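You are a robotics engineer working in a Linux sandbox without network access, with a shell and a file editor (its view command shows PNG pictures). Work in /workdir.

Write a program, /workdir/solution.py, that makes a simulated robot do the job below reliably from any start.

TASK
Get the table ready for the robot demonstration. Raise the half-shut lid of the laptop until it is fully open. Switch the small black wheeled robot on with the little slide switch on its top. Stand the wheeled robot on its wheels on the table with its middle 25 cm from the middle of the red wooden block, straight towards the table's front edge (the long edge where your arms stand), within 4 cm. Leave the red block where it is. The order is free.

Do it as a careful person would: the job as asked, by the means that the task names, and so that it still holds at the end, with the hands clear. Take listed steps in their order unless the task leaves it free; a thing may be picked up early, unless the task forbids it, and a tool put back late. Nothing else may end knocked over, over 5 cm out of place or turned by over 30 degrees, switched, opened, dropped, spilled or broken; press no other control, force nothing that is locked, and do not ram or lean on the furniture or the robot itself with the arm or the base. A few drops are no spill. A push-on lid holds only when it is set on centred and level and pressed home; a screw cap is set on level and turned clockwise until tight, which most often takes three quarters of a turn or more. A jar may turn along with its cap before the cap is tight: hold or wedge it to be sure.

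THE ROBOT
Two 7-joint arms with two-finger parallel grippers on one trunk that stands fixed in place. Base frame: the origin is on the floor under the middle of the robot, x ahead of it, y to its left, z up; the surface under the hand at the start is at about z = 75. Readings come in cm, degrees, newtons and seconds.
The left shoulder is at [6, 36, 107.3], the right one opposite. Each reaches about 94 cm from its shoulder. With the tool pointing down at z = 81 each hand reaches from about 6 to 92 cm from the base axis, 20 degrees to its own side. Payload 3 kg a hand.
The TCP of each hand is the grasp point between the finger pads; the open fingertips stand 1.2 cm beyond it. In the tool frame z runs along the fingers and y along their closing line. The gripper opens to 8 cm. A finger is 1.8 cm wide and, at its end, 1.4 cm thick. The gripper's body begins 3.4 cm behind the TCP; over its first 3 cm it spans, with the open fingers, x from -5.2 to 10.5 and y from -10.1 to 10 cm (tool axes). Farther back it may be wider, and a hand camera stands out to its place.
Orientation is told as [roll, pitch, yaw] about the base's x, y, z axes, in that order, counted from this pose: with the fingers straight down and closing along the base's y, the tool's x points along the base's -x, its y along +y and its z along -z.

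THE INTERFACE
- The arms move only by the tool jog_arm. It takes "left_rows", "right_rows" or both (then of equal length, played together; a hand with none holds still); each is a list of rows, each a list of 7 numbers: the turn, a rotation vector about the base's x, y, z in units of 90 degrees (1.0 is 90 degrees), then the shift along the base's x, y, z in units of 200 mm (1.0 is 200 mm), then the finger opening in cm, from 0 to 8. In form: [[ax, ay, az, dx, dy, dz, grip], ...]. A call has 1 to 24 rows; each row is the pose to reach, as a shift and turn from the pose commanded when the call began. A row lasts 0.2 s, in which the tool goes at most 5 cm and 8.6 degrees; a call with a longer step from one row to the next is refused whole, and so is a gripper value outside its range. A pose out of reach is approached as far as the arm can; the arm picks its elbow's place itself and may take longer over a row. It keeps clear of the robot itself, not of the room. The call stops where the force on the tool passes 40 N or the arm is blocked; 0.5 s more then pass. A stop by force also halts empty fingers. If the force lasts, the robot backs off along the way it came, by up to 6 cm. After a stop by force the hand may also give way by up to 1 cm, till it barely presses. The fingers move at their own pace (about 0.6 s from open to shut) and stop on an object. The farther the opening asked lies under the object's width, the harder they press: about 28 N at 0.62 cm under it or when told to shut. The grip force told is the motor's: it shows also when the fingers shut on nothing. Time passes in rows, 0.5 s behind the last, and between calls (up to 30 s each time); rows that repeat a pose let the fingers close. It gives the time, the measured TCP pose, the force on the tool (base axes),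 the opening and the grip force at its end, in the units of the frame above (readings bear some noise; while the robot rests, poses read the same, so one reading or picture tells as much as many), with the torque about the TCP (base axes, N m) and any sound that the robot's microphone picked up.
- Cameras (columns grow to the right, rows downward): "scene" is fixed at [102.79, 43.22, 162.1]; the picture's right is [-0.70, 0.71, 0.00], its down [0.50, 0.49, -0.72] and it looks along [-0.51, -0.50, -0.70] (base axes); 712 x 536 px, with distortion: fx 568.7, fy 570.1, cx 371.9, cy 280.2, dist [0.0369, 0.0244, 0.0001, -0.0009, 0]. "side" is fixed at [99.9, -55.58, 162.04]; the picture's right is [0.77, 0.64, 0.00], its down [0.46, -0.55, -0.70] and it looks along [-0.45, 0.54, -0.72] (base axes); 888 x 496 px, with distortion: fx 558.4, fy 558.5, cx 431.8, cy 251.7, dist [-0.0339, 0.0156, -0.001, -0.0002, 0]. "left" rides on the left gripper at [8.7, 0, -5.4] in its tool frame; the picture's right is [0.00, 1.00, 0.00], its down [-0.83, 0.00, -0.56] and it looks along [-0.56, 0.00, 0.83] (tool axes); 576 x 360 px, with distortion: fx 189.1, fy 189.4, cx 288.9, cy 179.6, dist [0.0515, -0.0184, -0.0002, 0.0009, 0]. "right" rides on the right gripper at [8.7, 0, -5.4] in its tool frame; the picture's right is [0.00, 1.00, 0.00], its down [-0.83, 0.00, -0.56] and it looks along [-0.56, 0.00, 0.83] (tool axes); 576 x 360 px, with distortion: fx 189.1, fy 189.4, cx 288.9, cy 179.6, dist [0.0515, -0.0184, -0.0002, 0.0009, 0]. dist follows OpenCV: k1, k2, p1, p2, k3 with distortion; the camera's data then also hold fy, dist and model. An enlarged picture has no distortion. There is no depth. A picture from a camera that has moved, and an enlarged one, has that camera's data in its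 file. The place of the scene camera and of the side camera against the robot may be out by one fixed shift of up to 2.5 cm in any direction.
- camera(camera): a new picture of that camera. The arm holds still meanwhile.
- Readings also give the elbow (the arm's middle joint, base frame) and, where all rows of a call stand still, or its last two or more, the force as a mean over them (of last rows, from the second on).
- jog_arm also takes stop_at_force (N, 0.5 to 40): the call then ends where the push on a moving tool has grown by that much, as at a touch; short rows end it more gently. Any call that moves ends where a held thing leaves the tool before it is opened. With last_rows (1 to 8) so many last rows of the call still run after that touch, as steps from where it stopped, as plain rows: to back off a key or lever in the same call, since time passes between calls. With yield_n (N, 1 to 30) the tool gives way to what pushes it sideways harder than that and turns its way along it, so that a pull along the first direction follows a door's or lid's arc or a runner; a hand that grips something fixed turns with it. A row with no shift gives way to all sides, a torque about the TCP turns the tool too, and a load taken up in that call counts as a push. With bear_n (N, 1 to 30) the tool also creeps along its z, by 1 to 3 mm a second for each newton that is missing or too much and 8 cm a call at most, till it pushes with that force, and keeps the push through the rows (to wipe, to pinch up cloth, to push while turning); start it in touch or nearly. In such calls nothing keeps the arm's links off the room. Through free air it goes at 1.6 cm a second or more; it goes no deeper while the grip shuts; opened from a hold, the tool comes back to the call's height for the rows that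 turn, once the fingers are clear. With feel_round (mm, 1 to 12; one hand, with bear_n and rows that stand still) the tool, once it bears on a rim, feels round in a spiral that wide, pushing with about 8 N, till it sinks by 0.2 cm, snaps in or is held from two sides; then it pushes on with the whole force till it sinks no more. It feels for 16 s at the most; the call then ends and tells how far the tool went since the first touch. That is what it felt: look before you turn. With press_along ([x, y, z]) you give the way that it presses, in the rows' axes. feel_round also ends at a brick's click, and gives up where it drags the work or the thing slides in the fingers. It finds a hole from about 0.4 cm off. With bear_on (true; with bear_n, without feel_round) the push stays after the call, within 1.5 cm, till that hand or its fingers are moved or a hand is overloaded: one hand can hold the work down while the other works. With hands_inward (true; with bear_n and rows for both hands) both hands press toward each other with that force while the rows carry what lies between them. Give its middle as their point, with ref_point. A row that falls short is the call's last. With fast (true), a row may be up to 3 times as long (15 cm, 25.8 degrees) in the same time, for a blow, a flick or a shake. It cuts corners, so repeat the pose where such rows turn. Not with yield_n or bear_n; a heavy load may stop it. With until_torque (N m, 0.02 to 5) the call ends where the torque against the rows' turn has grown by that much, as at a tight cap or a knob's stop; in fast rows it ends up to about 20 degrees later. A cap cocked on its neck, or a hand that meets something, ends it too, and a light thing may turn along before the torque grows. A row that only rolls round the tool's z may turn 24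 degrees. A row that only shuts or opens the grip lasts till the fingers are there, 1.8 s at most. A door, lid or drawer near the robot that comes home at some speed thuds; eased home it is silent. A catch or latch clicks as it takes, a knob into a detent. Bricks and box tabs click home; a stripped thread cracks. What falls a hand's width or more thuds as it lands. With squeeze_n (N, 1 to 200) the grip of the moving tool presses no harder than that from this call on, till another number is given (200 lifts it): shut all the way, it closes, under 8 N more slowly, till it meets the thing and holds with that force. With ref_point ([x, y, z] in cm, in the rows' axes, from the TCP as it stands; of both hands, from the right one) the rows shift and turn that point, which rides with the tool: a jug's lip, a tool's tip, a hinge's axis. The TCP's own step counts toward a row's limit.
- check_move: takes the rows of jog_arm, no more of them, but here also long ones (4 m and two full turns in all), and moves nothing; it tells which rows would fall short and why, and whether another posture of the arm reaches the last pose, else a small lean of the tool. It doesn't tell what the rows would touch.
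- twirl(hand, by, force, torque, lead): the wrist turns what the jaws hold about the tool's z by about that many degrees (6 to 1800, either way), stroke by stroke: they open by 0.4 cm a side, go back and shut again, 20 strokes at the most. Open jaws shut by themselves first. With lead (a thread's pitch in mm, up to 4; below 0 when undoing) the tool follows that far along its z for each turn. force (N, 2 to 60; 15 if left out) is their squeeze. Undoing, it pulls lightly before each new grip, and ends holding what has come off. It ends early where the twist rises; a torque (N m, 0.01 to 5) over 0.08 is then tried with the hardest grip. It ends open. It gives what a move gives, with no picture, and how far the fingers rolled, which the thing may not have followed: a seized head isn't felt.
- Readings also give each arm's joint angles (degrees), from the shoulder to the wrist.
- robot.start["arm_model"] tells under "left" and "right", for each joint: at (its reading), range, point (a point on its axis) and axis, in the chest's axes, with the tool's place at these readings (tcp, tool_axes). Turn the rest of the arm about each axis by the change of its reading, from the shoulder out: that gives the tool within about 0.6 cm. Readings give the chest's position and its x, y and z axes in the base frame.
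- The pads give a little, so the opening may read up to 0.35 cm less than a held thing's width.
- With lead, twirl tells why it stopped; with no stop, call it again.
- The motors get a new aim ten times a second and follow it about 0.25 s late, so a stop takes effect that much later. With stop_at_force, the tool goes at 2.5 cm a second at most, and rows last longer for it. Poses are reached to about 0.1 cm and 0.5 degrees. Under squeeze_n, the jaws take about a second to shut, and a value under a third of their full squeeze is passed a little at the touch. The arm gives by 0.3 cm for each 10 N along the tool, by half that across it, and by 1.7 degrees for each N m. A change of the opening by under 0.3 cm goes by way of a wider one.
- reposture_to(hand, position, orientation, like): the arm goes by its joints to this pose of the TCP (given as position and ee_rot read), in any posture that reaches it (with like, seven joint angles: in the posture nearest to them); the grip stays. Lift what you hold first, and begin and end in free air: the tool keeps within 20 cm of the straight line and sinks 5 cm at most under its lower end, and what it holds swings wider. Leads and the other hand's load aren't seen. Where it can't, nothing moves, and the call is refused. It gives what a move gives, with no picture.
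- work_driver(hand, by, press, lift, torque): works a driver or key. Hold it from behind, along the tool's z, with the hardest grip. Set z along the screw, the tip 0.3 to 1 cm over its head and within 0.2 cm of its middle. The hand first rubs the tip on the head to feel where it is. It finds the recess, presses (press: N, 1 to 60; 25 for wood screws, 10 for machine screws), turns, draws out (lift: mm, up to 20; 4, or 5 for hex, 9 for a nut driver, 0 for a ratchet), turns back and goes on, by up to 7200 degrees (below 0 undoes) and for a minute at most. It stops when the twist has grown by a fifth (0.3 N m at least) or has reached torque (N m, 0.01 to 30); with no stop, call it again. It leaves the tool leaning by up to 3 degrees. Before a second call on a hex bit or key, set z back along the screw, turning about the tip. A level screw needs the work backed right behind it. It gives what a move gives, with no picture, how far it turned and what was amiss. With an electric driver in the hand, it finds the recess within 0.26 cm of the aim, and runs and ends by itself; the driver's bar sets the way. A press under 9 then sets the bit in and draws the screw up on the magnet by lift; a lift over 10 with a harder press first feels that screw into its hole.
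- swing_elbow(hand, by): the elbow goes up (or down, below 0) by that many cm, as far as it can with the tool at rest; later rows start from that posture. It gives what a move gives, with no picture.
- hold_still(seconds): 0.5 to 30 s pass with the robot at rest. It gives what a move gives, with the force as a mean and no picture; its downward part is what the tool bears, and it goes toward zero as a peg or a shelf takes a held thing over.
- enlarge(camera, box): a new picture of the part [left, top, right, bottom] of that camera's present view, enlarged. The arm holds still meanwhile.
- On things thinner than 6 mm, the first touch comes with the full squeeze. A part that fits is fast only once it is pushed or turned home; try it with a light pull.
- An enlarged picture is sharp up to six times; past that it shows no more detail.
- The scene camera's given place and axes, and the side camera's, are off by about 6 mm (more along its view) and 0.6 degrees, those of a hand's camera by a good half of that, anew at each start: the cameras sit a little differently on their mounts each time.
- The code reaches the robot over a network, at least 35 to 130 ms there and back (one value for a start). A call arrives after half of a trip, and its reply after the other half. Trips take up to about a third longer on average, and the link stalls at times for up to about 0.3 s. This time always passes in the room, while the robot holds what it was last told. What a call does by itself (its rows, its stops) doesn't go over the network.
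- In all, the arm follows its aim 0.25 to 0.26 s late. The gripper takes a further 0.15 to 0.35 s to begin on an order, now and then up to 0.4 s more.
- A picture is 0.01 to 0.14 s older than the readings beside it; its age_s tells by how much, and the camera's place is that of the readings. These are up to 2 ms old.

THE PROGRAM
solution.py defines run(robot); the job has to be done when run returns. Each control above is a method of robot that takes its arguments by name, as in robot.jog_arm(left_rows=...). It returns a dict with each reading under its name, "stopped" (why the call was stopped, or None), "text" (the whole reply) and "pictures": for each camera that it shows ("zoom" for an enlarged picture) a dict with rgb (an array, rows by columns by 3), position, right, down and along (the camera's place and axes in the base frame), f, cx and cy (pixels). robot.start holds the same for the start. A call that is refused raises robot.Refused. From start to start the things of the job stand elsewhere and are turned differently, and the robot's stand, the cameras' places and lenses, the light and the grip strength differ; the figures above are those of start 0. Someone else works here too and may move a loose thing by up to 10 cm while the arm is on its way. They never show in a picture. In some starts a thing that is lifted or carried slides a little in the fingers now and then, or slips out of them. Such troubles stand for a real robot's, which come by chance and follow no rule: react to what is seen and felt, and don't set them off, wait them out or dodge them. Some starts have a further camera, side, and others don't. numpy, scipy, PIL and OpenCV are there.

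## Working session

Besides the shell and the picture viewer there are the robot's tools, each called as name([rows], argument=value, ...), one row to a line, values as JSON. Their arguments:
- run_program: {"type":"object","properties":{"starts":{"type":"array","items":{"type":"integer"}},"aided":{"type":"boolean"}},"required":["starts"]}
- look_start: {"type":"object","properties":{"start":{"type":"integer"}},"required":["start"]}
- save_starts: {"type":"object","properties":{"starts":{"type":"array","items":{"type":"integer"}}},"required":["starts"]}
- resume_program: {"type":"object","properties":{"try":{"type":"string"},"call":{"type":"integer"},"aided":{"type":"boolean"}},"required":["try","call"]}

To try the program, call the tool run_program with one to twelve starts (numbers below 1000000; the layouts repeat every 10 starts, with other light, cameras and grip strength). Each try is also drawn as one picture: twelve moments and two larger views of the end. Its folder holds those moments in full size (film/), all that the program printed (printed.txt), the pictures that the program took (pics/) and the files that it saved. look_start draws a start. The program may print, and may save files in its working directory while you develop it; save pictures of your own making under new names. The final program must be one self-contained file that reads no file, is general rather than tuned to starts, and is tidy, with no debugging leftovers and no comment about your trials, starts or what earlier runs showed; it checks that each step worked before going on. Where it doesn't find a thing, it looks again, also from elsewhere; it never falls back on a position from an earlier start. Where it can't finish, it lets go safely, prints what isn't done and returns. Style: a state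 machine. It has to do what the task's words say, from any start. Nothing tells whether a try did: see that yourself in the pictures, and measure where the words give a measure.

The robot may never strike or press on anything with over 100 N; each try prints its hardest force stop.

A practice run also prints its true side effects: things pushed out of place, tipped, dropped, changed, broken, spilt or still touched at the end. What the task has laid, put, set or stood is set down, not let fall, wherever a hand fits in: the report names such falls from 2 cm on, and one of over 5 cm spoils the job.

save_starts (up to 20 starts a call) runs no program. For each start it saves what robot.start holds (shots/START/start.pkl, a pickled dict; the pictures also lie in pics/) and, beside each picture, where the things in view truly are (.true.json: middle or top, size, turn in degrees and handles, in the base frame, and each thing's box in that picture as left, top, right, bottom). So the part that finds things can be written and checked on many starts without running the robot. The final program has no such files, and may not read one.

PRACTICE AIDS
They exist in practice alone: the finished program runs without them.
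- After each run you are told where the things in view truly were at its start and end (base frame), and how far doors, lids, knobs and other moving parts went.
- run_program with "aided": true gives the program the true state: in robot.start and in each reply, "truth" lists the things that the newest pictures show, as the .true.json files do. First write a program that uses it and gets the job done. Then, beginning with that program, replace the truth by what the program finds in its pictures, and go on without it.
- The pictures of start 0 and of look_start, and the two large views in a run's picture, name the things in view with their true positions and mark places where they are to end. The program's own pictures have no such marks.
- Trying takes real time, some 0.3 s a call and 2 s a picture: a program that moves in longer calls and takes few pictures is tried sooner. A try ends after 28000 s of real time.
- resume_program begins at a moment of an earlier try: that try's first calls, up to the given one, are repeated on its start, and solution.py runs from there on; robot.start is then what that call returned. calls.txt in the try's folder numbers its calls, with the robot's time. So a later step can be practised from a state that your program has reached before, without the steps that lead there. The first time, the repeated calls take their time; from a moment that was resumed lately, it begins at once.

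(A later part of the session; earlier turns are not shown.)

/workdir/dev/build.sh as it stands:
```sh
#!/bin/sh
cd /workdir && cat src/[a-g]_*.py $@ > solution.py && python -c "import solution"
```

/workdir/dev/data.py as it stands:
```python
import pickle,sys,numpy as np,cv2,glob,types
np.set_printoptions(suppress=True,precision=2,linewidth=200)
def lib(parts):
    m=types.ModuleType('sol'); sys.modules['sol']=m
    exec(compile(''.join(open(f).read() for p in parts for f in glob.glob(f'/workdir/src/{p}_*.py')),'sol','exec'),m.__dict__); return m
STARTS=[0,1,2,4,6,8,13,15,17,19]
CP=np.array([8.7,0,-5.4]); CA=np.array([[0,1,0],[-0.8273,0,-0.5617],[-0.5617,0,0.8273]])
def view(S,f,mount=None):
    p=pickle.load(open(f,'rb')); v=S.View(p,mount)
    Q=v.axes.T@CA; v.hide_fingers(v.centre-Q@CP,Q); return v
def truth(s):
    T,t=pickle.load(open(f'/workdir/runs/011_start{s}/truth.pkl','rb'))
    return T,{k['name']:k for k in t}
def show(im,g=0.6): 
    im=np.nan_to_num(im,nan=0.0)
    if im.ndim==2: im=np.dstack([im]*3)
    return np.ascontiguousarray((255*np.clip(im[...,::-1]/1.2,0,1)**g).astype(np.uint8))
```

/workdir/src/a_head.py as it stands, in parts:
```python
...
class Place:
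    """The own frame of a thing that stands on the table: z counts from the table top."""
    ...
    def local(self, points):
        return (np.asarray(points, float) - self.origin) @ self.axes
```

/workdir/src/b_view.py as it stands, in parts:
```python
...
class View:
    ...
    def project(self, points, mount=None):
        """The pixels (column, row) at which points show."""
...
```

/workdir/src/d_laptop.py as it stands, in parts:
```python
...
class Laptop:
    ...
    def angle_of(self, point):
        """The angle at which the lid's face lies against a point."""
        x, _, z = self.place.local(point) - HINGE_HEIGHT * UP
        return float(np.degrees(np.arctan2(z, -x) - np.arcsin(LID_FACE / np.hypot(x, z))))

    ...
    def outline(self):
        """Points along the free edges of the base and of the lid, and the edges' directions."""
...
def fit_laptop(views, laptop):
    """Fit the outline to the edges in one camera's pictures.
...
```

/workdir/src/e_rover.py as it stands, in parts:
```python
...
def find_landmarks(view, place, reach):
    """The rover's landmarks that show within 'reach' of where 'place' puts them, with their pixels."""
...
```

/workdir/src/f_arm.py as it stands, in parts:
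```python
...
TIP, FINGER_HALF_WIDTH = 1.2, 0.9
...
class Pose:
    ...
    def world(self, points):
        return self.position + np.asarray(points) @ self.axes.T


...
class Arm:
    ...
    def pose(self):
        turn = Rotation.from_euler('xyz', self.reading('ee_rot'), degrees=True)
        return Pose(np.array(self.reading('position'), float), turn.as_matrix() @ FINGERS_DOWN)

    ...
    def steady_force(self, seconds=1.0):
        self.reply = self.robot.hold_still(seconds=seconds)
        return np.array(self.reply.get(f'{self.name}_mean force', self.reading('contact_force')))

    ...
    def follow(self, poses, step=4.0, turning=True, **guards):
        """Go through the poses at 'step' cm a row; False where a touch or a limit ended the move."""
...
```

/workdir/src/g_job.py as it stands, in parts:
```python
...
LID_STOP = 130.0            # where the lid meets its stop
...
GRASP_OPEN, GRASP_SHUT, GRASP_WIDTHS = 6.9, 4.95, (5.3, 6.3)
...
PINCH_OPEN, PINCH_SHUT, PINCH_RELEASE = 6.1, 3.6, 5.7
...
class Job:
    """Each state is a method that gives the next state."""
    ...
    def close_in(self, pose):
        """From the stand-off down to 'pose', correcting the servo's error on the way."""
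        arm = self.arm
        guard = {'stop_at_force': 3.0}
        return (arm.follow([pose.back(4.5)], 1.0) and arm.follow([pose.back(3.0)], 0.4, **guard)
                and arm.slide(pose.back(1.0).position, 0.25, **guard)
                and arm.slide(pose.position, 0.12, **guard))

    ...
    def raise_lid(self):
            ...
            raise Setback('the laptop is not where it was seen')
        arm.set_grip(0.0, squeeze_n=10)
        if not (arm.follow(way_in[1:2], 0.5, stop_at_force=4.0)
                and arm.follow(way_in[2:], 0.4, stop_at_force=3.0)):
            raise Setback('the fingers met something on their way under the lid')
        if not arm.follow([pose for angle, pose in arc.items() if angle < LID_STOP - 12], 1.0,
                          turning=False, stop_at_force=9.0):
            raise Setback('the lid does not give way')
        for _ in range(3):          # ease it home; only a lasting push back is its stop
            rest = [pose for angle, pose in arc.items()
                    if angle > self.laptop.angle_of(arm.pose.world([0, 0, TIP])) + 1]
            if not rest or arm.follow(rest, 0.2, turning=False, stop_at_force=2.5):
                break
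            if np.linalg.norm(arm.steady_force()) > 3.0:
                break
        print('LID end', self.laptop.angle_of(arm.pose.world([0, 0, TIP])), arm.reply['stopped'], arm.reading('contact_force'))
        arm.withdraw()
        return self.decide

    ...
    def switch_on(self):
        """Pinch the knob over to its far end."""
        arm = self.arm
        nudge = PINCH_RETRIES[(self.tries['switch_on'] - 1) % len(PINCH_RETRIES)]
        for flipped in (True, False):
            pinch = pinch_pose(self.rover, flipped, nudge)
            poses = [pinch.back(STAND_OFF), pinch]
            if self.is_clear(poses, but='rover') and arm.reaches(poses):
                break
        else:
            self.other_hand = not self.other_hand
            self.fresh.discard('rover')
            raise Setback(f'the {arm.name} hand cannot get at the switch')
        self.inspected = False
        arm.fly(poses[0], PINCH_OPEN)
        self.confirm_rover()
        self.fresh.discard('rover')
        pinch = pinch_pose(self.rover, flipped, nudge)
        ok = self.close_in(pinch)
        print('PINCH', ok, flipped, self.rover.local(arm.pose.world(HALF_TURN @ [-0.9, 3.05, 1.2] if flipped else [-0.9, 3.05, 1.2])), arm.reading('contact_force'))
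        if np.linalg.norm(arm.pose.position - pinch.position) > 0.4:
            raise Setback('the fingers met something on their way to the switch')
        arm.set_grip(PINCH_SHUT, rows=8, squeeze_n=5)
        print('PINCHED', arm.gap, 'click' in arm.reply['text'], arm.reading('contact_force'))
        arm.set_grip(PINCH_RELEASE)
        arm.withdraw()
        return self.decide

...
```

```bash
cd /workdir && python - <<'E'
import re
s=open('src/g_job.py').read()
s='\n'.join(l for l in s.split('\n') if not re.match(r"\s*print\('(LID|GRASP|CARRY|DOWN|PINCH)",l))
s=s.replace("        ok = self.close_in(pinch)\n","        self.close_in(pinch)\n")
s=s.replace('''        for _ in range(3):          # ease it home; only a lasting push back is its stop
            rest = [pose for angle, pose in arc.items()
                    if angle > self.laptop.angle_of(arm.pose.world([0, 0, TIP])) + 1]
            if not rest or arm.follow(rest, 0.2, turning=False, stop_at_force=2.5):
                break
            if np.linalg.norm(arm.steady_force()) > 3.0:
                break
''','''        angle = LID_STOP - 12
        for _ in range(3):          # ease it home until its stop is felt
            ended = arm.follow([pose for a, pose in arc.items() if a > angle], 0.2, turning=False,
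                               stop_at_force=2.5)
            angle = self.laptop.angle_of(arm.pose.world([0, 0, TIP]))
            if ended or angle > LID_STOP - 3:
                break
''')
open('src/g_job.py','w').write(s)
E
cat > dev/dbg.py <<'E'


import pickle as _pk, time as _t
np.set_printoptions(suppress=True,precision=2,linewidth=200)
_log=open('trace.txt','w')
def LOG(*a): print(*a,file=_log,flush=True)
class Spy:
    def __init__(s,r): s.r=r; s.start=r.start; s.Refused=r.Refused; s.n=0; s.clock=0; s.job=None
    def __getattr__(s,name):
        def f(**kw):
            s.n+=1
            o=getattr(s.r,name)(**kw); s.clock=o.get('clock',s.clock)
            h='left' if 'left_rows' in kw else 'right' if 'right_rows' in kw else (s.job.arm.name if s.job.arm else 'left')
            if name=='check_move':
                if 'every row is in reach' not in o['text']: LOG('   ',s.n,'check',h,len(kw[h+'_rows']),o['text'][:260].replace('\n',' | '))
            elif name in('jog_arm','hold_still'):
                ex={k:v for k,v in kw.items() if 'rows' not in k}
                LOG('   ',s.n,s.clock,name[:3],h[0],len(kw.get(h+'_rows',[])),ex or '',o[h+'_position'],o[h+'_ee_rot'],'F',o.get(h+'_mean force',o[h+'_contact_force']),'gap',o[h+'_finger_gap'],o[h+'_gripper_force'],('STOP '+o['stopped'][:90]) if o['stopped'] else '',*[l for l in o['text'].split('\n') if 'heard' in l or 'out of reach' in l])
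            else:
                for k,p in o['pictures'].items(): _pk.dump(p,open(f'p{s.n:03d}.pkl','wb'))
                LOG('   ',s.n,name,kw, *[(t['name'],t['centre'],t.get('yaw'),t.get('tilt'),t.get('now')) for t in o.get('truth',[]) if t['name'] in('wheeled robot','robot power switch','laptop lid','obstacle block')])
            return o
        return f
def _wrap(name):
    f=getattr(Job,name)
    def g(self):
        if name!='decide': LOG('==',name,self.robot.n)
        try: return f(self)
        except Setback as e: LOG('!! ',e); raise
        finally:
            if name=='look_at_laptop' and self.laptop: LOG('  -> laptop',self.laptop.place.origin,round(self.laptop.place.yaw,1),round(self.laptop.angle,1))
            if name=='look_at_block': LOG('  -> block',self.block)
            if name=='look_at_rover' and self.rover: LOG('  -> rover',self.rover.origin,round(self.rover.yaw,2),self.switched_on,self.arm.gauge.mount)
            if name=='survey': LOG('  -> ',self.front_edge,self.block,self.laptop_spot,self.rover_spots)
    g.__name__=name; setattr(Job,name,g)
for _n in 'survey look_at_laptop raise_lid look_at_block look_at_rover pick_up set_down switch_on inspect recover finish'.split(): _wrap(_n)
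_clear=Job.is_clear
def _ic(self,poses,but=None):
    r=_clear(self,poses,but)
    if not r: LOG('    not clear',[i for i,p in enumerate(poses) if not _clear(self,[p],but)])
    return r
Job.is_clear=_ic
_sg=Arm.set_grip
def _sg2(self,grip,rows=4,**o):
    J=self.robot.job
    if grip==PINCH_SHUT:
        c=[J.rover.local(self.pose.world(np.array([-0.9*k,3.05*k,1.2]))) for k in(1,-1)]; LOG('  -> corner',min(c,key=lambda p:p[0]))
    if grip==GRASP_SHUT: LOG('  -> tips',J.rover.local(self.pose.world([0,0,1.2])))
    return _sg(self,grip,rows,**o)
Arm.set_grip=_sg2
def run(robot):
    s=Spy(robot); s.job=Job(s); s.job.run()
E
dev/build.sh dev/dbg.py
```

```text
(no output)
```

run_program(starts=[0,1,3,4,5])

```text
start 0: the program ran to its end; ended at 664 s after 470 calls; force stops 0; side effects: none; picture: runs/013_start0/film.png
truly, at the start (base frame, cm): laptop lid middle [85.7, -15.3, 83.4], turned to 35.0 degrees (shut 0.0, open 105.0); wheeled robot middle [54.0, -9.7, 81.4], turned -140.0 degrees; table middle [69.5, 40.0, 37.5], turned -90.0 degrees; obstacle block middle [58.8, 18.3, 79.5], turned 0.0 degrees; right robot wheel middle [58.8, -12.5, 77.9], turned to -0.0 degrees (shut 0.0, open 360.0); left robot wheel middle [52.1, -4.4, 77.9], turned to -0.0 degrees (shut 0.0, open 360.0); right arrow key middle [75.7, -23.5, 76.2], slid to -0.0 (shut 0.0, open 0.2)
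truly, at the end (base frame, cm): laptop lid middle [98.7, -27.1, 84.6], turned to 130.0 degrees (shut 0.0, open 105.0); robot power switch middle [55.3, -10.9, 84.6], slid to 0.7 (shut 0.0, open 0.7); wheeled robot middle [53.7, -9.8, 81.4], turned -142.0 degrees; table middle [69.5, 40.0, 37.5], turned -90.0 degrees
truly, parts that move: laptop lid turns from 0 (shut) to 105 (open) degrees: 35 at the start, 35 to 130 on the way, 130 at the end; right robot wheel turns from 0 (shut) to 360 (open) degrees: -0 at the start, -2.1 to -0 on the way, -2.1 at the end; left robot wheel turns from 0 (shut) to 360 (open) degrees: -0 at the start, -0.8 to -0 on the way, -0.8 at the end; right arrow key slides from 0 (shut) to 2 (open) mm: -0 at the start, -0 to -0 on the way, -0 at the end; down arrow key slides from 0 (shut) to 2 (open) mm: -0 at the start, -0 to -0 on the way, -0 at the end; second shift key slides from 0 (shut) to 2 (open) mm: -0 at the start, -0 to -0 on the way, -0 at the end; up arrow key slides from 0 (shut) to 2 (open) mm: -0 at the start, -0 to -0 on the way, -0 at the end; enter key slides from 0 (shut) to 2 (open) mm: -0 at the start, -0 to -0 on the way, -0 at the end
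pick_up: the wheeled robot is not where it was seen
pick_up: the wheeled robot is not where it was seen
pick_up: the wheeled robot is not where it was seen
pick_up: the wheeled robot is not where it was seen
pick_up: the wheeled robot is not where it was seen
pick_up: the wheeled robot is not where it was seen
pick_up: the wheeled robot is not where it was seen
pick_up: the wheeled robot is not where it was seen
pick_up: the wheeled robot is not where it was seen
pick_up: the wheeled robot is not where it was seen
raise_lid: the laptop is not where it was seen
raise_lid: the laptop is not where it was seen
Not done: the wheeled robot is not known to stand at its place.

start 1: the program ran to its end; ended at 554 s after 388 calls; force stops 0; side effects: none; picture: runs/013_start1/film.png
truly, at the start (base frame, cm): laptop lid middle [85.7, -20.3, 83.4], turned to 35.0 degrees (shut 0.0, open 105.0); robot power switch middle [55.1, -16.2, 84.6], slid to 0.0 (shut 0.0, open 0.7); wheeled robot middle [54.0, -14.7, 81.4], turned -140.0 degrees; table middle [69.5, 35.0, 37.5], turned -90.0 degrees; obstacle block middle [59.8, 22.3, 79.5], turned 0.0 degrees; right robot wheel middle [58.8, -17.5, 77.9], turned to -0.0 degrees (shut 0.0, open 360.0); right arrow key middle [75.7, -28.5, 76.2], slid to -0.0 (shut 0.0, open 0.2); down arrow key middle [77.0, -27.1, 76.2], slid to -0.0 (shut 0.0, open 0.2); second shift key middle [77.9, -28.9, 76.2], slid to -0.0 (shut 0.0, open 0.2); enter key middle [79.0, -30.6, 76.2], slid to -0.0 (shut 0.0, open 0.2); left robot wheel middle [52.1, -9.4, 77.9], turned to -0.0 degrees (shut 0.0, open 360.0); backslash key middle [79.9, -32.4, 76.2], slid to -0.0 (shut 0.0, open 0.2)
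truly, at the end (base frame, cm): laptop lid middle [98.7, -32.1, 84.6], turned to 130.0 degrees (shut 0.0, open 105.0); robot power switch middle [55.3, -15.9, 84.6], slid to 0.7 (shut 0.0, open 0.7); wheeled robot middle [53.7, -14.9, 81.4], turned -141.0 degrees; table middle [69.5, 35.0, 37.5], turned -90.0 degrees
truly, parts that move: laptop lid turns from 0 (shut) to 105 (open) degrees: 35 at the start, 35 to 130 on the way, 130 at the end; robot power switch slides from 0 (shut) to 7 (open) mm: 0 at the start, 0 to 7 on the way, 7 at the end; right robot wheel turns from 0 (shut) to 360 (open) degrees: -0 at the start, -3.1 to -0 on the way, -3.1 at the end; right arrow key slides from 0 (shut) to 2 (open) mm: -0 at the start, -0 to -0 on the way, -0 at the end; down arrow key slides from 0 (shut) to 2 (open) mm: -0 at the start, -0 to -0 on the way, -0 at the end; second shift key slides from 0 (shut) to 2 (open) mm: -0 at the start, -0 to -0 on the way, -0 at the end; enter key slides from 0 (shut) to 2 (open) mm: -0 at the start, -0 to -0 on the way, -0 at the end; left robot wheel turns from 0 (shut) to 360 (open) degrees: -0 at the start, -3.5 to -0 on the way, -3.5 at the end
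pick_up: the wheeled robot is not where it was seen
pick_up: the wheeled robot is not where it was seen
pick_up: the wheeled robot is not where it was seen
pick_up: the wheeled robot is not where it was seen
pick_up: the wheeled robot is not where it was seen
pick_up: the wheeled robot is not where it was seen
pick_up: the wheeled robot is not where it was seen
pick_up: the wheeled robot is not where it was seen
pick_up: the wheeled robot is not where it was seen
pick_up: the wheeled robot is not where it was seen
Not done: the wheeled robot is not known to stand at its place.

start 3: the program ran to its end; ended at 455 s after 263 calls; force stops 0; side effects: none; picture: runs/013_start3/film.png
truly, at the start (base frame, cm): laptop lid middle [85.7, -15.3, 83.4], turned to 35.0 degrees (shut 0.0, open 105.0); wheeled robot middle [54.0, -9.7, 81.4], turned -140.0 degrees; table middle [69.5, 40.0, 37.5], turned -90.0 degrees; obstacle block middle [56.6, 27.1, 79.5], turned 0.0 degrees; right robot wheel middle [58.8, -12.5, 77.9], turned to -0.0 degrees (shut 0.0, open 360.0); left robot wheel middle [52.1, -4.4, 77.9], turned to -0.0 degrees (shut 0.0, open 360.0); right arrow key middle [75.7, -23.5, 76.2], slid to -0.0 (shut 0.0, open 0.2); down arrow key middle [77.0, -22.1, 76.2], slid to -0.0 (shut 0.0, open 0.2)
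truly, at the end (base frame, cm): laptop lid middle [98.7, -27.1, 84.6], turned to 130.0 degrees (shut 0.0, open 105.0); robot power switch middle [34.0, 27.0, 84.6], slid to 0.7 (shut 0.0, open 0.7); wheeled robot middle [32.1, 26.7, 81.4], turned -96.0 degrees; table middle [69.5, 40.0, 37.5], turned -90.0 degrees
truly, parts that move: laptop lid turns from 0 (shut) to 105 (open) degrees: 35 at the start, 35 to 130 on the way, 130 at the end; right robot wheel turns from 0 (shut) to 360 (open) degrees: -0 at the start, -3.1 to 0.1 on the way, -3.1 at the end; left robot wheel turns from 0 (shut) to 360 (open) degrees: -0 at the start, -1.6 to 0.6 on the way, -1.6 at the end; right arrow key slides from 0 (shut) to 2 (open) mm: -0 at the start, -0 to -0 on the way, -0 at the end; down arrow key slides from 0 (shut) to 2 (open) mm: -0 at the start, -0 to -0 on the way, -0 at the end; second shift key slides from 0 (shut) to 2 (open) mm: -0 at the start, -0 to -0 on the way, -0 at the end; up arrow key slides from 0 (shut) to 2 (open) mm: -0 at the start, -0 to -0 on the way, -0 at the end; enter key slides from 0 (shut) to 2 (open) mm: -0 at the start, -0 to -0 on the way, -0 at the end
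raise_lid: the laptop is not where it was seen
raise_lid: the laptop is not where it was seen
Not done: the lid is not known to be fully open.

start 4: the program ran to its end; ended at 577 s after 378 calls; force stops 0; side effects: none; picture: runs/013_start4/film.png
truly, at the start (base frame, cm): laptop lid middle [85.7, -15.3, 83.4], turned to 35.0 degrees (shut 0.0, open 105.0); wheeled robot middle [54.0, -9.7, 81.4], turned -140.0 degrees; table middle [69.5, 40.0, 37.5], turned -90.0 degrees; obstacle block middle [61.8, 16.2, 79.5], turned 0.0 degrees
truly, at the end (base frame, cm): laptop lid middle [98.7, -27.1, 84.6], turned to 130.0 degrees (shut 0.0, open 105.0); robot power switch middle [55.3, -11.0, 84.6], slid to 0.7 (shut 0.0, open 0.7); wheeled robot middle [53.7, -9.9, 81.4], turned -142.0 degrees; table middle [69.5, 40.0, 37.5], turned -90.0 degrees
truly, parts that move: laptop lid turns from 0 (shut) to 105 (open) degrees: 35 at the start, 35 to 130 on the way, 130 at the end; right robot wheel turns from 0 (shut) to 360 (open) degrees: -0 at the start, -3.4 to -0 on the way, -3.4 at the end; right arrow key slides from 0 (shut) to 2 (open) mm: -0 at the start, -0 to -0 on the way, -0 at the end; down arrow key slides from 0 (shut) to 2 (open) mm: -0 at the start, -0 to -0 on the way, -0 at the end; second shift key slides from 0 (shut) to 2 (open) mm: -0 at the start, -0 to -0 on the way, -0 at the end; up arrow key slides from 0 (shut) to 2 (open) mm: -0 at the start, -0 to -0 on the way, -0 at the end; enter key slides from 0 (shut) to 2 (open) mm: -0 at the start, -0 to -0 on the way, -0 at the end; left arrow key slides from 0 (shut) to 2 (open) mm: -0 at the start, -0 to -0 on the way, -0 at the end
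pick_up: the wheeled robot is not where it was seen
pick_up: the wheeled robot is not where it was seen
pick_up: the wheeled robot is not where it was seen
pick_up: the wheeled robot is not where it was seen
pick_up: the wheeled robot is not where it was seen
pick_up: the wheeled robot is not where it was seen
pick_up: the wheeled robot is not where it was seen
pick_up: the wheeled robot is not where it was seen
pick_up: the wheeled robot is not where it was seen
pick_up: the wheeled robot is not where it was seen
Not done: the wheeled robot is not known to stand at its place.

start 5: the program ran to its end; ended at 566 s after 378 calls; force stops 0; side effects: none; picture: runs/013_start5/film.png
truly, at the start (base frame, cm): laptop lid middle [85.7, -15.3, 83.4], turned to 35.0 degrees (shut 0.0, open 105.0); robot power switch middle [55.1, -11.2, 84.6], slid to 0.0 (shut 0.0, open 0.7); wheeled robot middle [54.0, -9.7, 81.4], turned -140.0 degrees; table middle [69.5, 40.0, 37.5], turned -90.0 degrees; obstacle block middle [62.2, 17.9, 79.5], turned 0.0 degrees
truly, at the end (base frame, cm): laptop lid middle [98.7, -27.1, 84.6], turned to 130.0 degrees (shut 0.0, open 105.0); robot power switch middle [55.3, -11.0, 84.6], slid to 0.7 (shut 0.0, open 0.7); wheeled robot middle [53.7, -9.9, 81.4], turned -142.0 degrees; table middle [69.5, 40.0, 37.5], turned -90.0 degrees
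truly, parts that move: laptop lid turns from 0 (shut) to 105 (open) degrees: 35 at the start, 35 to 130 on the way, 130 at the end; robot power switch slides from 0 (shut) to 7 (open) mm: 0 at the start, 0 to 7 on the way, 7 at the end; right robot wheel turns from 0 (shut) to 360 (open) degrees: -0 at the start, -3.9 to -0 on the way, -3.6 at the end; right arrow key slides from 0 (shut) to 2 (open) mm: -0 at the start, -0 to -0 on the way, -0 at the end; down arrow key slides from 0 (shut) to 2 (open) mm: -0 at the start, -0 to -0 on the way, -0 at the end; second shift key slides from 0 (shut) to 2 (open) mm: -0 at the start, -0 to -0 on the way, -0 at the end; up arrow key slides from 0 (shut) to 2 (open) mm: -0 at the start, -0 to -0 on the way, -0 at the end; enter key slides from 0 (shut) to 2 (open) mm: -0 at the start, -0 to -0 on the way, -0 at the end
pick_up: the wheeled robot is not where it was seen
pick_up: the wheeled robot is not where it was seen
pick_up: the wheeled robot is not where it was seen
pick_up: the wheeled robot is not where it was seen
pick_up: the wheeled robot is not where it was seen
pick_up: the wheeled robot is not where it was seen
pick_up: the wheeled robot is not where it was seen
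pick_up: the wheeled robot is not where it was seen
pick_up: the wheeled robot is not where it was seen
pick_up: the wheeled robot is not where it was seen
Not done: the wheeled robot is not known to stand at its place.
```

```bash
cd /workdir && cut -c1-260 runs/013_start0/trace.txt | sed -n '/== raise_lid/,/== recover/p' | head -90; grep -h -e '-> laptop' runs/013_start*/trace.txt
```

```text
== raise_lid 17
    19 23.9 jog r 24  [63.74, -8.58, 109.78] [-20.9, 33.8, 102.9] F [0.4, -0.4, 0.6] gap 8.0 0.1 
    20 26.3 jog r 9  [62.94, -9.16, 95.43] [0.1, 48.4, 137.5] F [1.3, 1.3, 0.3] gap 8.0 0.1 
    21 27.3 hol r 0 {'seconds': 0.5} [62.92, -9.21, 95.37] [0.2, 48.3, 137.6] F [0.31, 0.08, 0.13] gap 8.0 0.1 
    22 camera {'camera': 'right'}
    23 33.6 jog r 4 {'squeeze_n': 10} [62.92, -9.21, 95.37] [0.2, 48.3, 137.6] F [0.03, -0.06, 0.0] gap 0.0 5.3 
    24 37.5 jog r 17 {'stop_at_force': 4.0} [67.69, -12.77, 90.1] [0.2, 47.8, 137.6] F [0.5, -0.1, -0.9] gap 0.0 5.1 
    25 40.8 jog r 13 {'stop_at_force': 3.0} [70.47, -15.63, 87.3] [-0.2, 48.2, 137.7] F [-0.3, 0.7, -0.5] gap 0.0 5.5 
    26 50.2 jog r 24 {'stop_at_force': 9.0} [84.0, -27.92, 97.87] [-0.2, 48.1, 137.7] F [-0.5, 2.3, 0.0] gap 0.0 5.5 
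    27 54.9 jog r 11 {'stop_at_force': 9.0} [91.33, -34.76, 95.49] [-0.2, 48.1, 137.6] F [0.0, 0.1, 0.4] gap 0.0 5.9 
    28 56.2 jog r 24 {'stop_at_force': 2.5} [91.47, -34.92, 95.25] [-0.2, 48.2, 137.7] F [0.3, 0.1, 0.3] gap 0.0 5.3 STOP stopped in row 3 (right hand): the force on the tool changed by as much as was asked; the 
    29 61.5 jog r 24 {'stop_at_force': 2.5} [94.35, -37.51, 92.97] [-0.2, 48.1, 137.6] F [0.1, 0.4, -0.5] gap 0.0 5.4 
    30 63.7 jog r 10 {'stop_at_force': 2.5} [94.87, -37.87, 92.2] [-0.2, 48.2, 137.7] F [0.0, 0.2, 0.0] gap 0.0 5.6 STOP stopped in row 8 (right hand): the force on the tool changed by as much as was asked; the 
    31 65.6 jog r 6  [93.83, -36.96, 93.41] [-0.2, 48.2, 137.7] F [0.4, 0.0, -0.2] gap 0.0 6.0 
    32 66.9 jog r 4  [90.67, -33.96, 97.45] [-0.2, 48.2, 137.7] F [-0.2, -0.2, 0.1] gap 0.0 5.0 
== look_at_laptop 32
    34 72.3 jog r 24  [66.96, -21.79, 117.75] [-1.8, 0.2, 29.5] F [0.0, -0.6, 0.4] gap 7.94 0.1 
    35 73.2 jog r 2  [66.11, -21.25, 117.94] [-0.2, 1.3, 24.3] F [-0.5, 0.1, 0.3] gap 7.94 0.0 
    36 74.3 hol r 0 {'seconds': 0.5} [66.12, -21.24, 117.92] [-0.2, 1.3, 24.4] F [0.05, 0.28, 0.1] gap 7.94 0.1 
    37 enlarge {'camera': 'right', 'box': [125, 77, 452, 282]}
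    39 76.5 jog r 8  [65.4, -6.65, 118.29] [0.0, 1.2, -18.9] F [0.6, -1.2, -0.5] gap 7.94 0.0 
    40 77.6 hol r 0 {'seconds': 0.5} [65.4, -6.68, 118.31] [0.0, 1.2, -18.8] F [0.02, 0.06, -0.33] gap 7.94 0.1 
    41 enlarge {'camera': 'right', 'box': [126, 77, 450, 280]}
  -> laptop [ 92.33 -20.95  75.03] -42.5 133.9
== look_at_block 41
    42 check right 4 right hand would fall short: row 3, 4 (row 3: the arm is stretched; short by 12.1 cm and 30.0 degrees; no clear posture reaches the last pose from here; it does with the tool turned by [22.0, -21.0, 0.0] degrees about the base axes)
    43 check right 5 right hand would fall short: row 4, 5 (row 4: the arm is stretched; short by 5.2 cm and 24.0 degrees; no clear posture reaches the last pose from here; it does with the tool turned by [8.0, -26.0, 12.0] degrees about the base axes)
    45 82.6 jog r 12  [51.07, 10.81, 106.52] [-0.1, 4.0, 45.7] F [0.0, 0.8, -0.2] gap 7.94 0.1 
    46 83.6 hol r 0 {'seconds': 0.5} [51.09, 10.84, 106.48] [0.0, 4.1, 46.1] F [0.05, -0.13, -0.18] gap 7.94 0.0 
    47 camera {'camera': 'right'}
  -> block [59.21 18.22 79.5 ]
== look_at_rover 47
    49 87.9 jog r 18  [52.46, -7.03, 102.88] [0.2, 29.1, 129.4] F [-0.2, -0.4, -0.3] gap 7.94 0.0 
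    50 88.9 hol r 0 {'seconds': 0.5} [52.47, -7.04, 102.87] [0.2, 29.0, 129.4] F [-0.06, -0.06, 0.11] gap 7.94 0.0 
    51 camera {'camera': 'right'}
    52 enlarge {'camera': 'right', 'box': [185, 114, 381, 236]}
    54 92.8 jog r 13  [57.45, -11.49, 97.11] [0.0, 2.3, 158.2] F [-0.7, 0.1, 0.5] gap 7.94 0.0 
    55 93.8 hol r 0 {'seconds': 0.5} [57.46, -11.5, 97.12] [0.0, 2.3, 158.1] F [-0.2, 0.22, 0.01] gap 7.94 0.0 
    56 enlarge {'camera': 'right', 'box': [197, 123, 374, 234]}
    58 97.9 jog r 17  [54.08, -12.54, 97.03] [-0.4, 4.4, 82.9] F [0.2, -0.7, -0.7] gap 7.94 0.0 
    59 98.9 hol r 0 {'seconds': 0.5} [54.08, -12.58, 97.02] [-0.3, 4.3, 82.9] F [-0.21, -0.08, 0.09] gap 7.94 0.1 
    60 enlarge {'camera': 'right', 'box': [198, 123, 377, 235]}
    62 104.6 jog r 24  [56.96, -12.07, 107.7] [0.1, 29.4, -42.0] F [0.6, 0.0, -0.3] gap 7.94 0.1 
    63 105.7 jog r 3  [56.98, -12.14, 97.08] [0.2, 29.0, -41.8] F [-0.1, 0.0, -0.7] gap 7.94 0.2 
    64 106.8 hol r 0 {'seconds': 0.5} [56.99, -12.19, 97.07] [0.2, 28.9, -41.9] F [0.04, 0.06, -0.14] gap 7.94 0.1 
    65 enlarge {'camera': 'right', 'box': [199, 121, 377, 233]}
  -> rover [53.98 -9.68 75.04] 40.24 False [-0.    0.45  0.37 -0.03  0.38  0.08]
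== pick_up 65
    66 check right 10 right hand would fall short: row 5, 6, 9, 10 (row 5: joint 7 at its end (1 is at the shoulder); short by 0.2 cm and 51.0 degrees; another posture of the arm reaches the last pose)
    68 113.1 jog r 24  [51.95, -10.57, 91.9] [-0.4, -17.9, 40.7] F [1.2, 0.8, 0.1] gap 7.03 0.1 
    69 114.1 hol r 0 {'seconds': 0.5} [51.95, -10.57, 91.9] [-0.4, -17.9, 40.7] F [-0.03, -0.22, 0.16] gap 7.03 0.0 
    70 enlarge {'camera': 'right', 'box': [167, 99, 396, 242]}
!!  the wheeled robot is not where it was seen
== recover 70
== raise_lid 354
    356 518.7 jog r 24  [68.2, -12.59, 109.82] [-20.6, 34.4, 103.7] F [-0.1, -0.3, 0.1] gap 7.99 0.1 
    357 520.7 jog r 7  [68.88, -13.83, 103.32] [0.1, 47.9, 138.5] F [-0.2, 0.6, 0.4] gap 7.99 0.1 
    358 521.7 hol r 0 {'seconds': 0.5} [68.91, -13.87, 103.33] [0.0, 47.9, 138.5] F [-0.15, -0.23, -0.06] gap 7.99 0.0 
    359 camera {'camera': 'right'}
!!  the laptop is not where it was seen
== recover 359
== raise_lid 400
    402 578.5 jog r 24  [69.15, -12.23, 109.54] [-18.2, 37.6, 103.2] F [-0.6, 0.7, -0.1] gap 7.99 0.1 
    403 580.4 jog r 6  [69.78, -12.96, 103.75] [-0.3, 47.7, 131.1] F [-0.1, -0.7, -0.7] gap 7.99 0.0 
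    404 581.4 hol r 0 {'seconds': 0.5} [69.78, -12.97, 103.78] [-0.3, 47.7, 131.1] F [-0.01, 0.01, -0.11] gap 7.99 0.1 
    405 camera {'camera': 'right'}
!!  the laptop is not where it was seen
== recover 405
  -> laptop [ 92.73 -21.09  75.05] -42.5 34.8
  -> laptop [ 92.33 -20.95  75.03] -42.5 133.9
  -> laptop [ 93.   -20.69  75.06] -41.8 58.4
  -> laptop [ 92.35 -21.06  75.03] -42.5 134.0
  -> laptop [ 92.39 -22.15  75.1 ] -48.4 60.1
  -> laptop [ 92.38 -21.02  75.03] -42.4 134.2
  -> laptop [ 92.38 -20.98  75.03] -42.5 133.6
  -> laptop [ 92.74 -26.22  75.13] -42.8 34.8
  -> laptop [ 92.45 -26.03  75.12] -42.7 133.9
  -> laptop [ 92.48 -26.03  75.11] -42.8 133.6
  -> laptop [ 92.8  -21.17  75.15] -42.5 34.9
  -> laptop [ 92.53 -20.96  75.09] -42.6 133.7
  -> laptop [ 93.16 -20.87  75.16] -41.8 57.7
  -> laptop [ 93.29 -20.65  75.13] -42.0 58.5
  -> laptop [ 92.63 -20.93  75.08] -42.3 135.0
  -> laptop [ 93.18 -20.91  75.16] -41.9 57.3
  -> laptop [ 93.27 -20.69  75.14] -42.1 58.7
  -> laptop [ 93.26 -20.77  75.12] -42.6 58.9
  -> laptop [ 92.87 -21.08  75.13] -42.0 34.9
  -> laptop [ 92.53 -21.04  75.04] -42.2 134.1
  -> laptop [ 92.45 -21.06  75.04] -42.3 133.6
  -> laptop [ 92.59 -21.34  75.21] -42.6 34.9
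  -> laptop [ 92.26 -21.19  75.19] -42.7 133.9
  -> laptop [ 92.32 -21.29  75.18] -42.7 133.9
```

```bash
cd /workdir && grep -B8 -e '-> laptop.* 5[78]\.' runs/013_start3/trace.txt | grep -e enlarge | head -4; cat > dev/t7.py <<'E'
from data import *
S=lib('abcde')
ims=[]
v=view(S,'runs/013_start0/p070.pkl',np.array([0,.45,.37,-.03,.38,.08])); P=S.Place(53.98,-9.68,75.04,40.24)
im=show(v.tone*v.free[...,None]*1.6,.55)
for pt,_ in S.LANDMARKS: cv2.circle(im,tuple(np.int32(np.round(v.project(P.world(pt))))),9,(255,0,255),1)
print(S.find_landmarks(v,P,1.2)); ims.append(im)
import re
for run,H in(('013_start0',(92.6,-21.6)),('013_start3',(92.6,-21.6))):
    t=open(f'runs/{run}/trace.txt').read()
    blk=[b for b in t.split('== ') if b.startswith('look_at_laptop') and re.search(r' 5[78]\.\d\n',b.split('->')[-1])][0]
    ns=re.findall(r'(\d+) enlarge',blk); V=[view(S,f'runs/{run}/p{int(n):03d}.pkl') for n in ns]
    for a in (58,130):
        f=S.fit_laptop(V,S.Laptop(S.Place(*H,75,-42),a)); print(run,ns,f)
    for v in V:
        im=show(v.tone*(.5+.5*v.free[...,None]))
        for p in v.project(f[0].outline()[0]): cv2.circle(im,tuple(np.int32(p)),1,(0,255,0),-1)
        ims.append(im)
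ims.append(show(view(S,'runs/013_start0/p022.pkl').tone))
ims=[cv2.resize(i,(576,360)) for i in ims]
cv2.imwrite('dev/a.png',np.vstack([np.hstack(ims[i:i+3]) for i in range(0,len(ims),3)]))
E
python dev/t7.py
```

```text
    159 enlarge {'camera': 'right', 'box': [127, 78, 451, 281]}
    163 enlarge {'camera': 'right', 'box': [125, 77, 452, 281]}
    173 enlarge {'camera': 'right', 'box': [126, 77, 451, 281]}
    177 enlarge {'camera': 'right', 'box': [125, 77, 452, 282]}
[((2.69, 1.67, 9.16), array([329.36, 223.27]))]
013_start0 ['350', '354'] (Laptop(place=Place(x=np.float64(92.97650809368314), y=np.float64(-20.751745537978266), z=np.float64(75.1005972153128), yaw=np.float64(-42.0162468055555)), angle=np.float64(58.01993838153179)), 81, 41)
013_start0 ['350', '354'] (Laptop(place=Place(x=np.float64(92.36073401437643), y=np.float64(-21.047416844790906), z=np.float64(75.03009961373122), yaw=np.float64(-42.392671799018025)), angle=np.float64(134.97484750128365)), 84, 39)
013_start3 ['159', '163'] (Laptop(place=Place(x=np.float64(93.17292543118823), y=np.float64(-20.87085269558291), z=np.float64(75.16550246546406), yaw=np.float64(-41.765574081472536)), angle=np.float64(57.68661276217603)), 81, 45)
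013_start3 ['159', '163'] (Laptop(place=Place(x=np.float64(92.63841201432695), y=np.float64(-21.15813649037529), z=np.float64(75.0855675834445), yaw=np.float64(-42.17693880495682)), angle=np.float64(134.90529283543177)), 84, 33)
```

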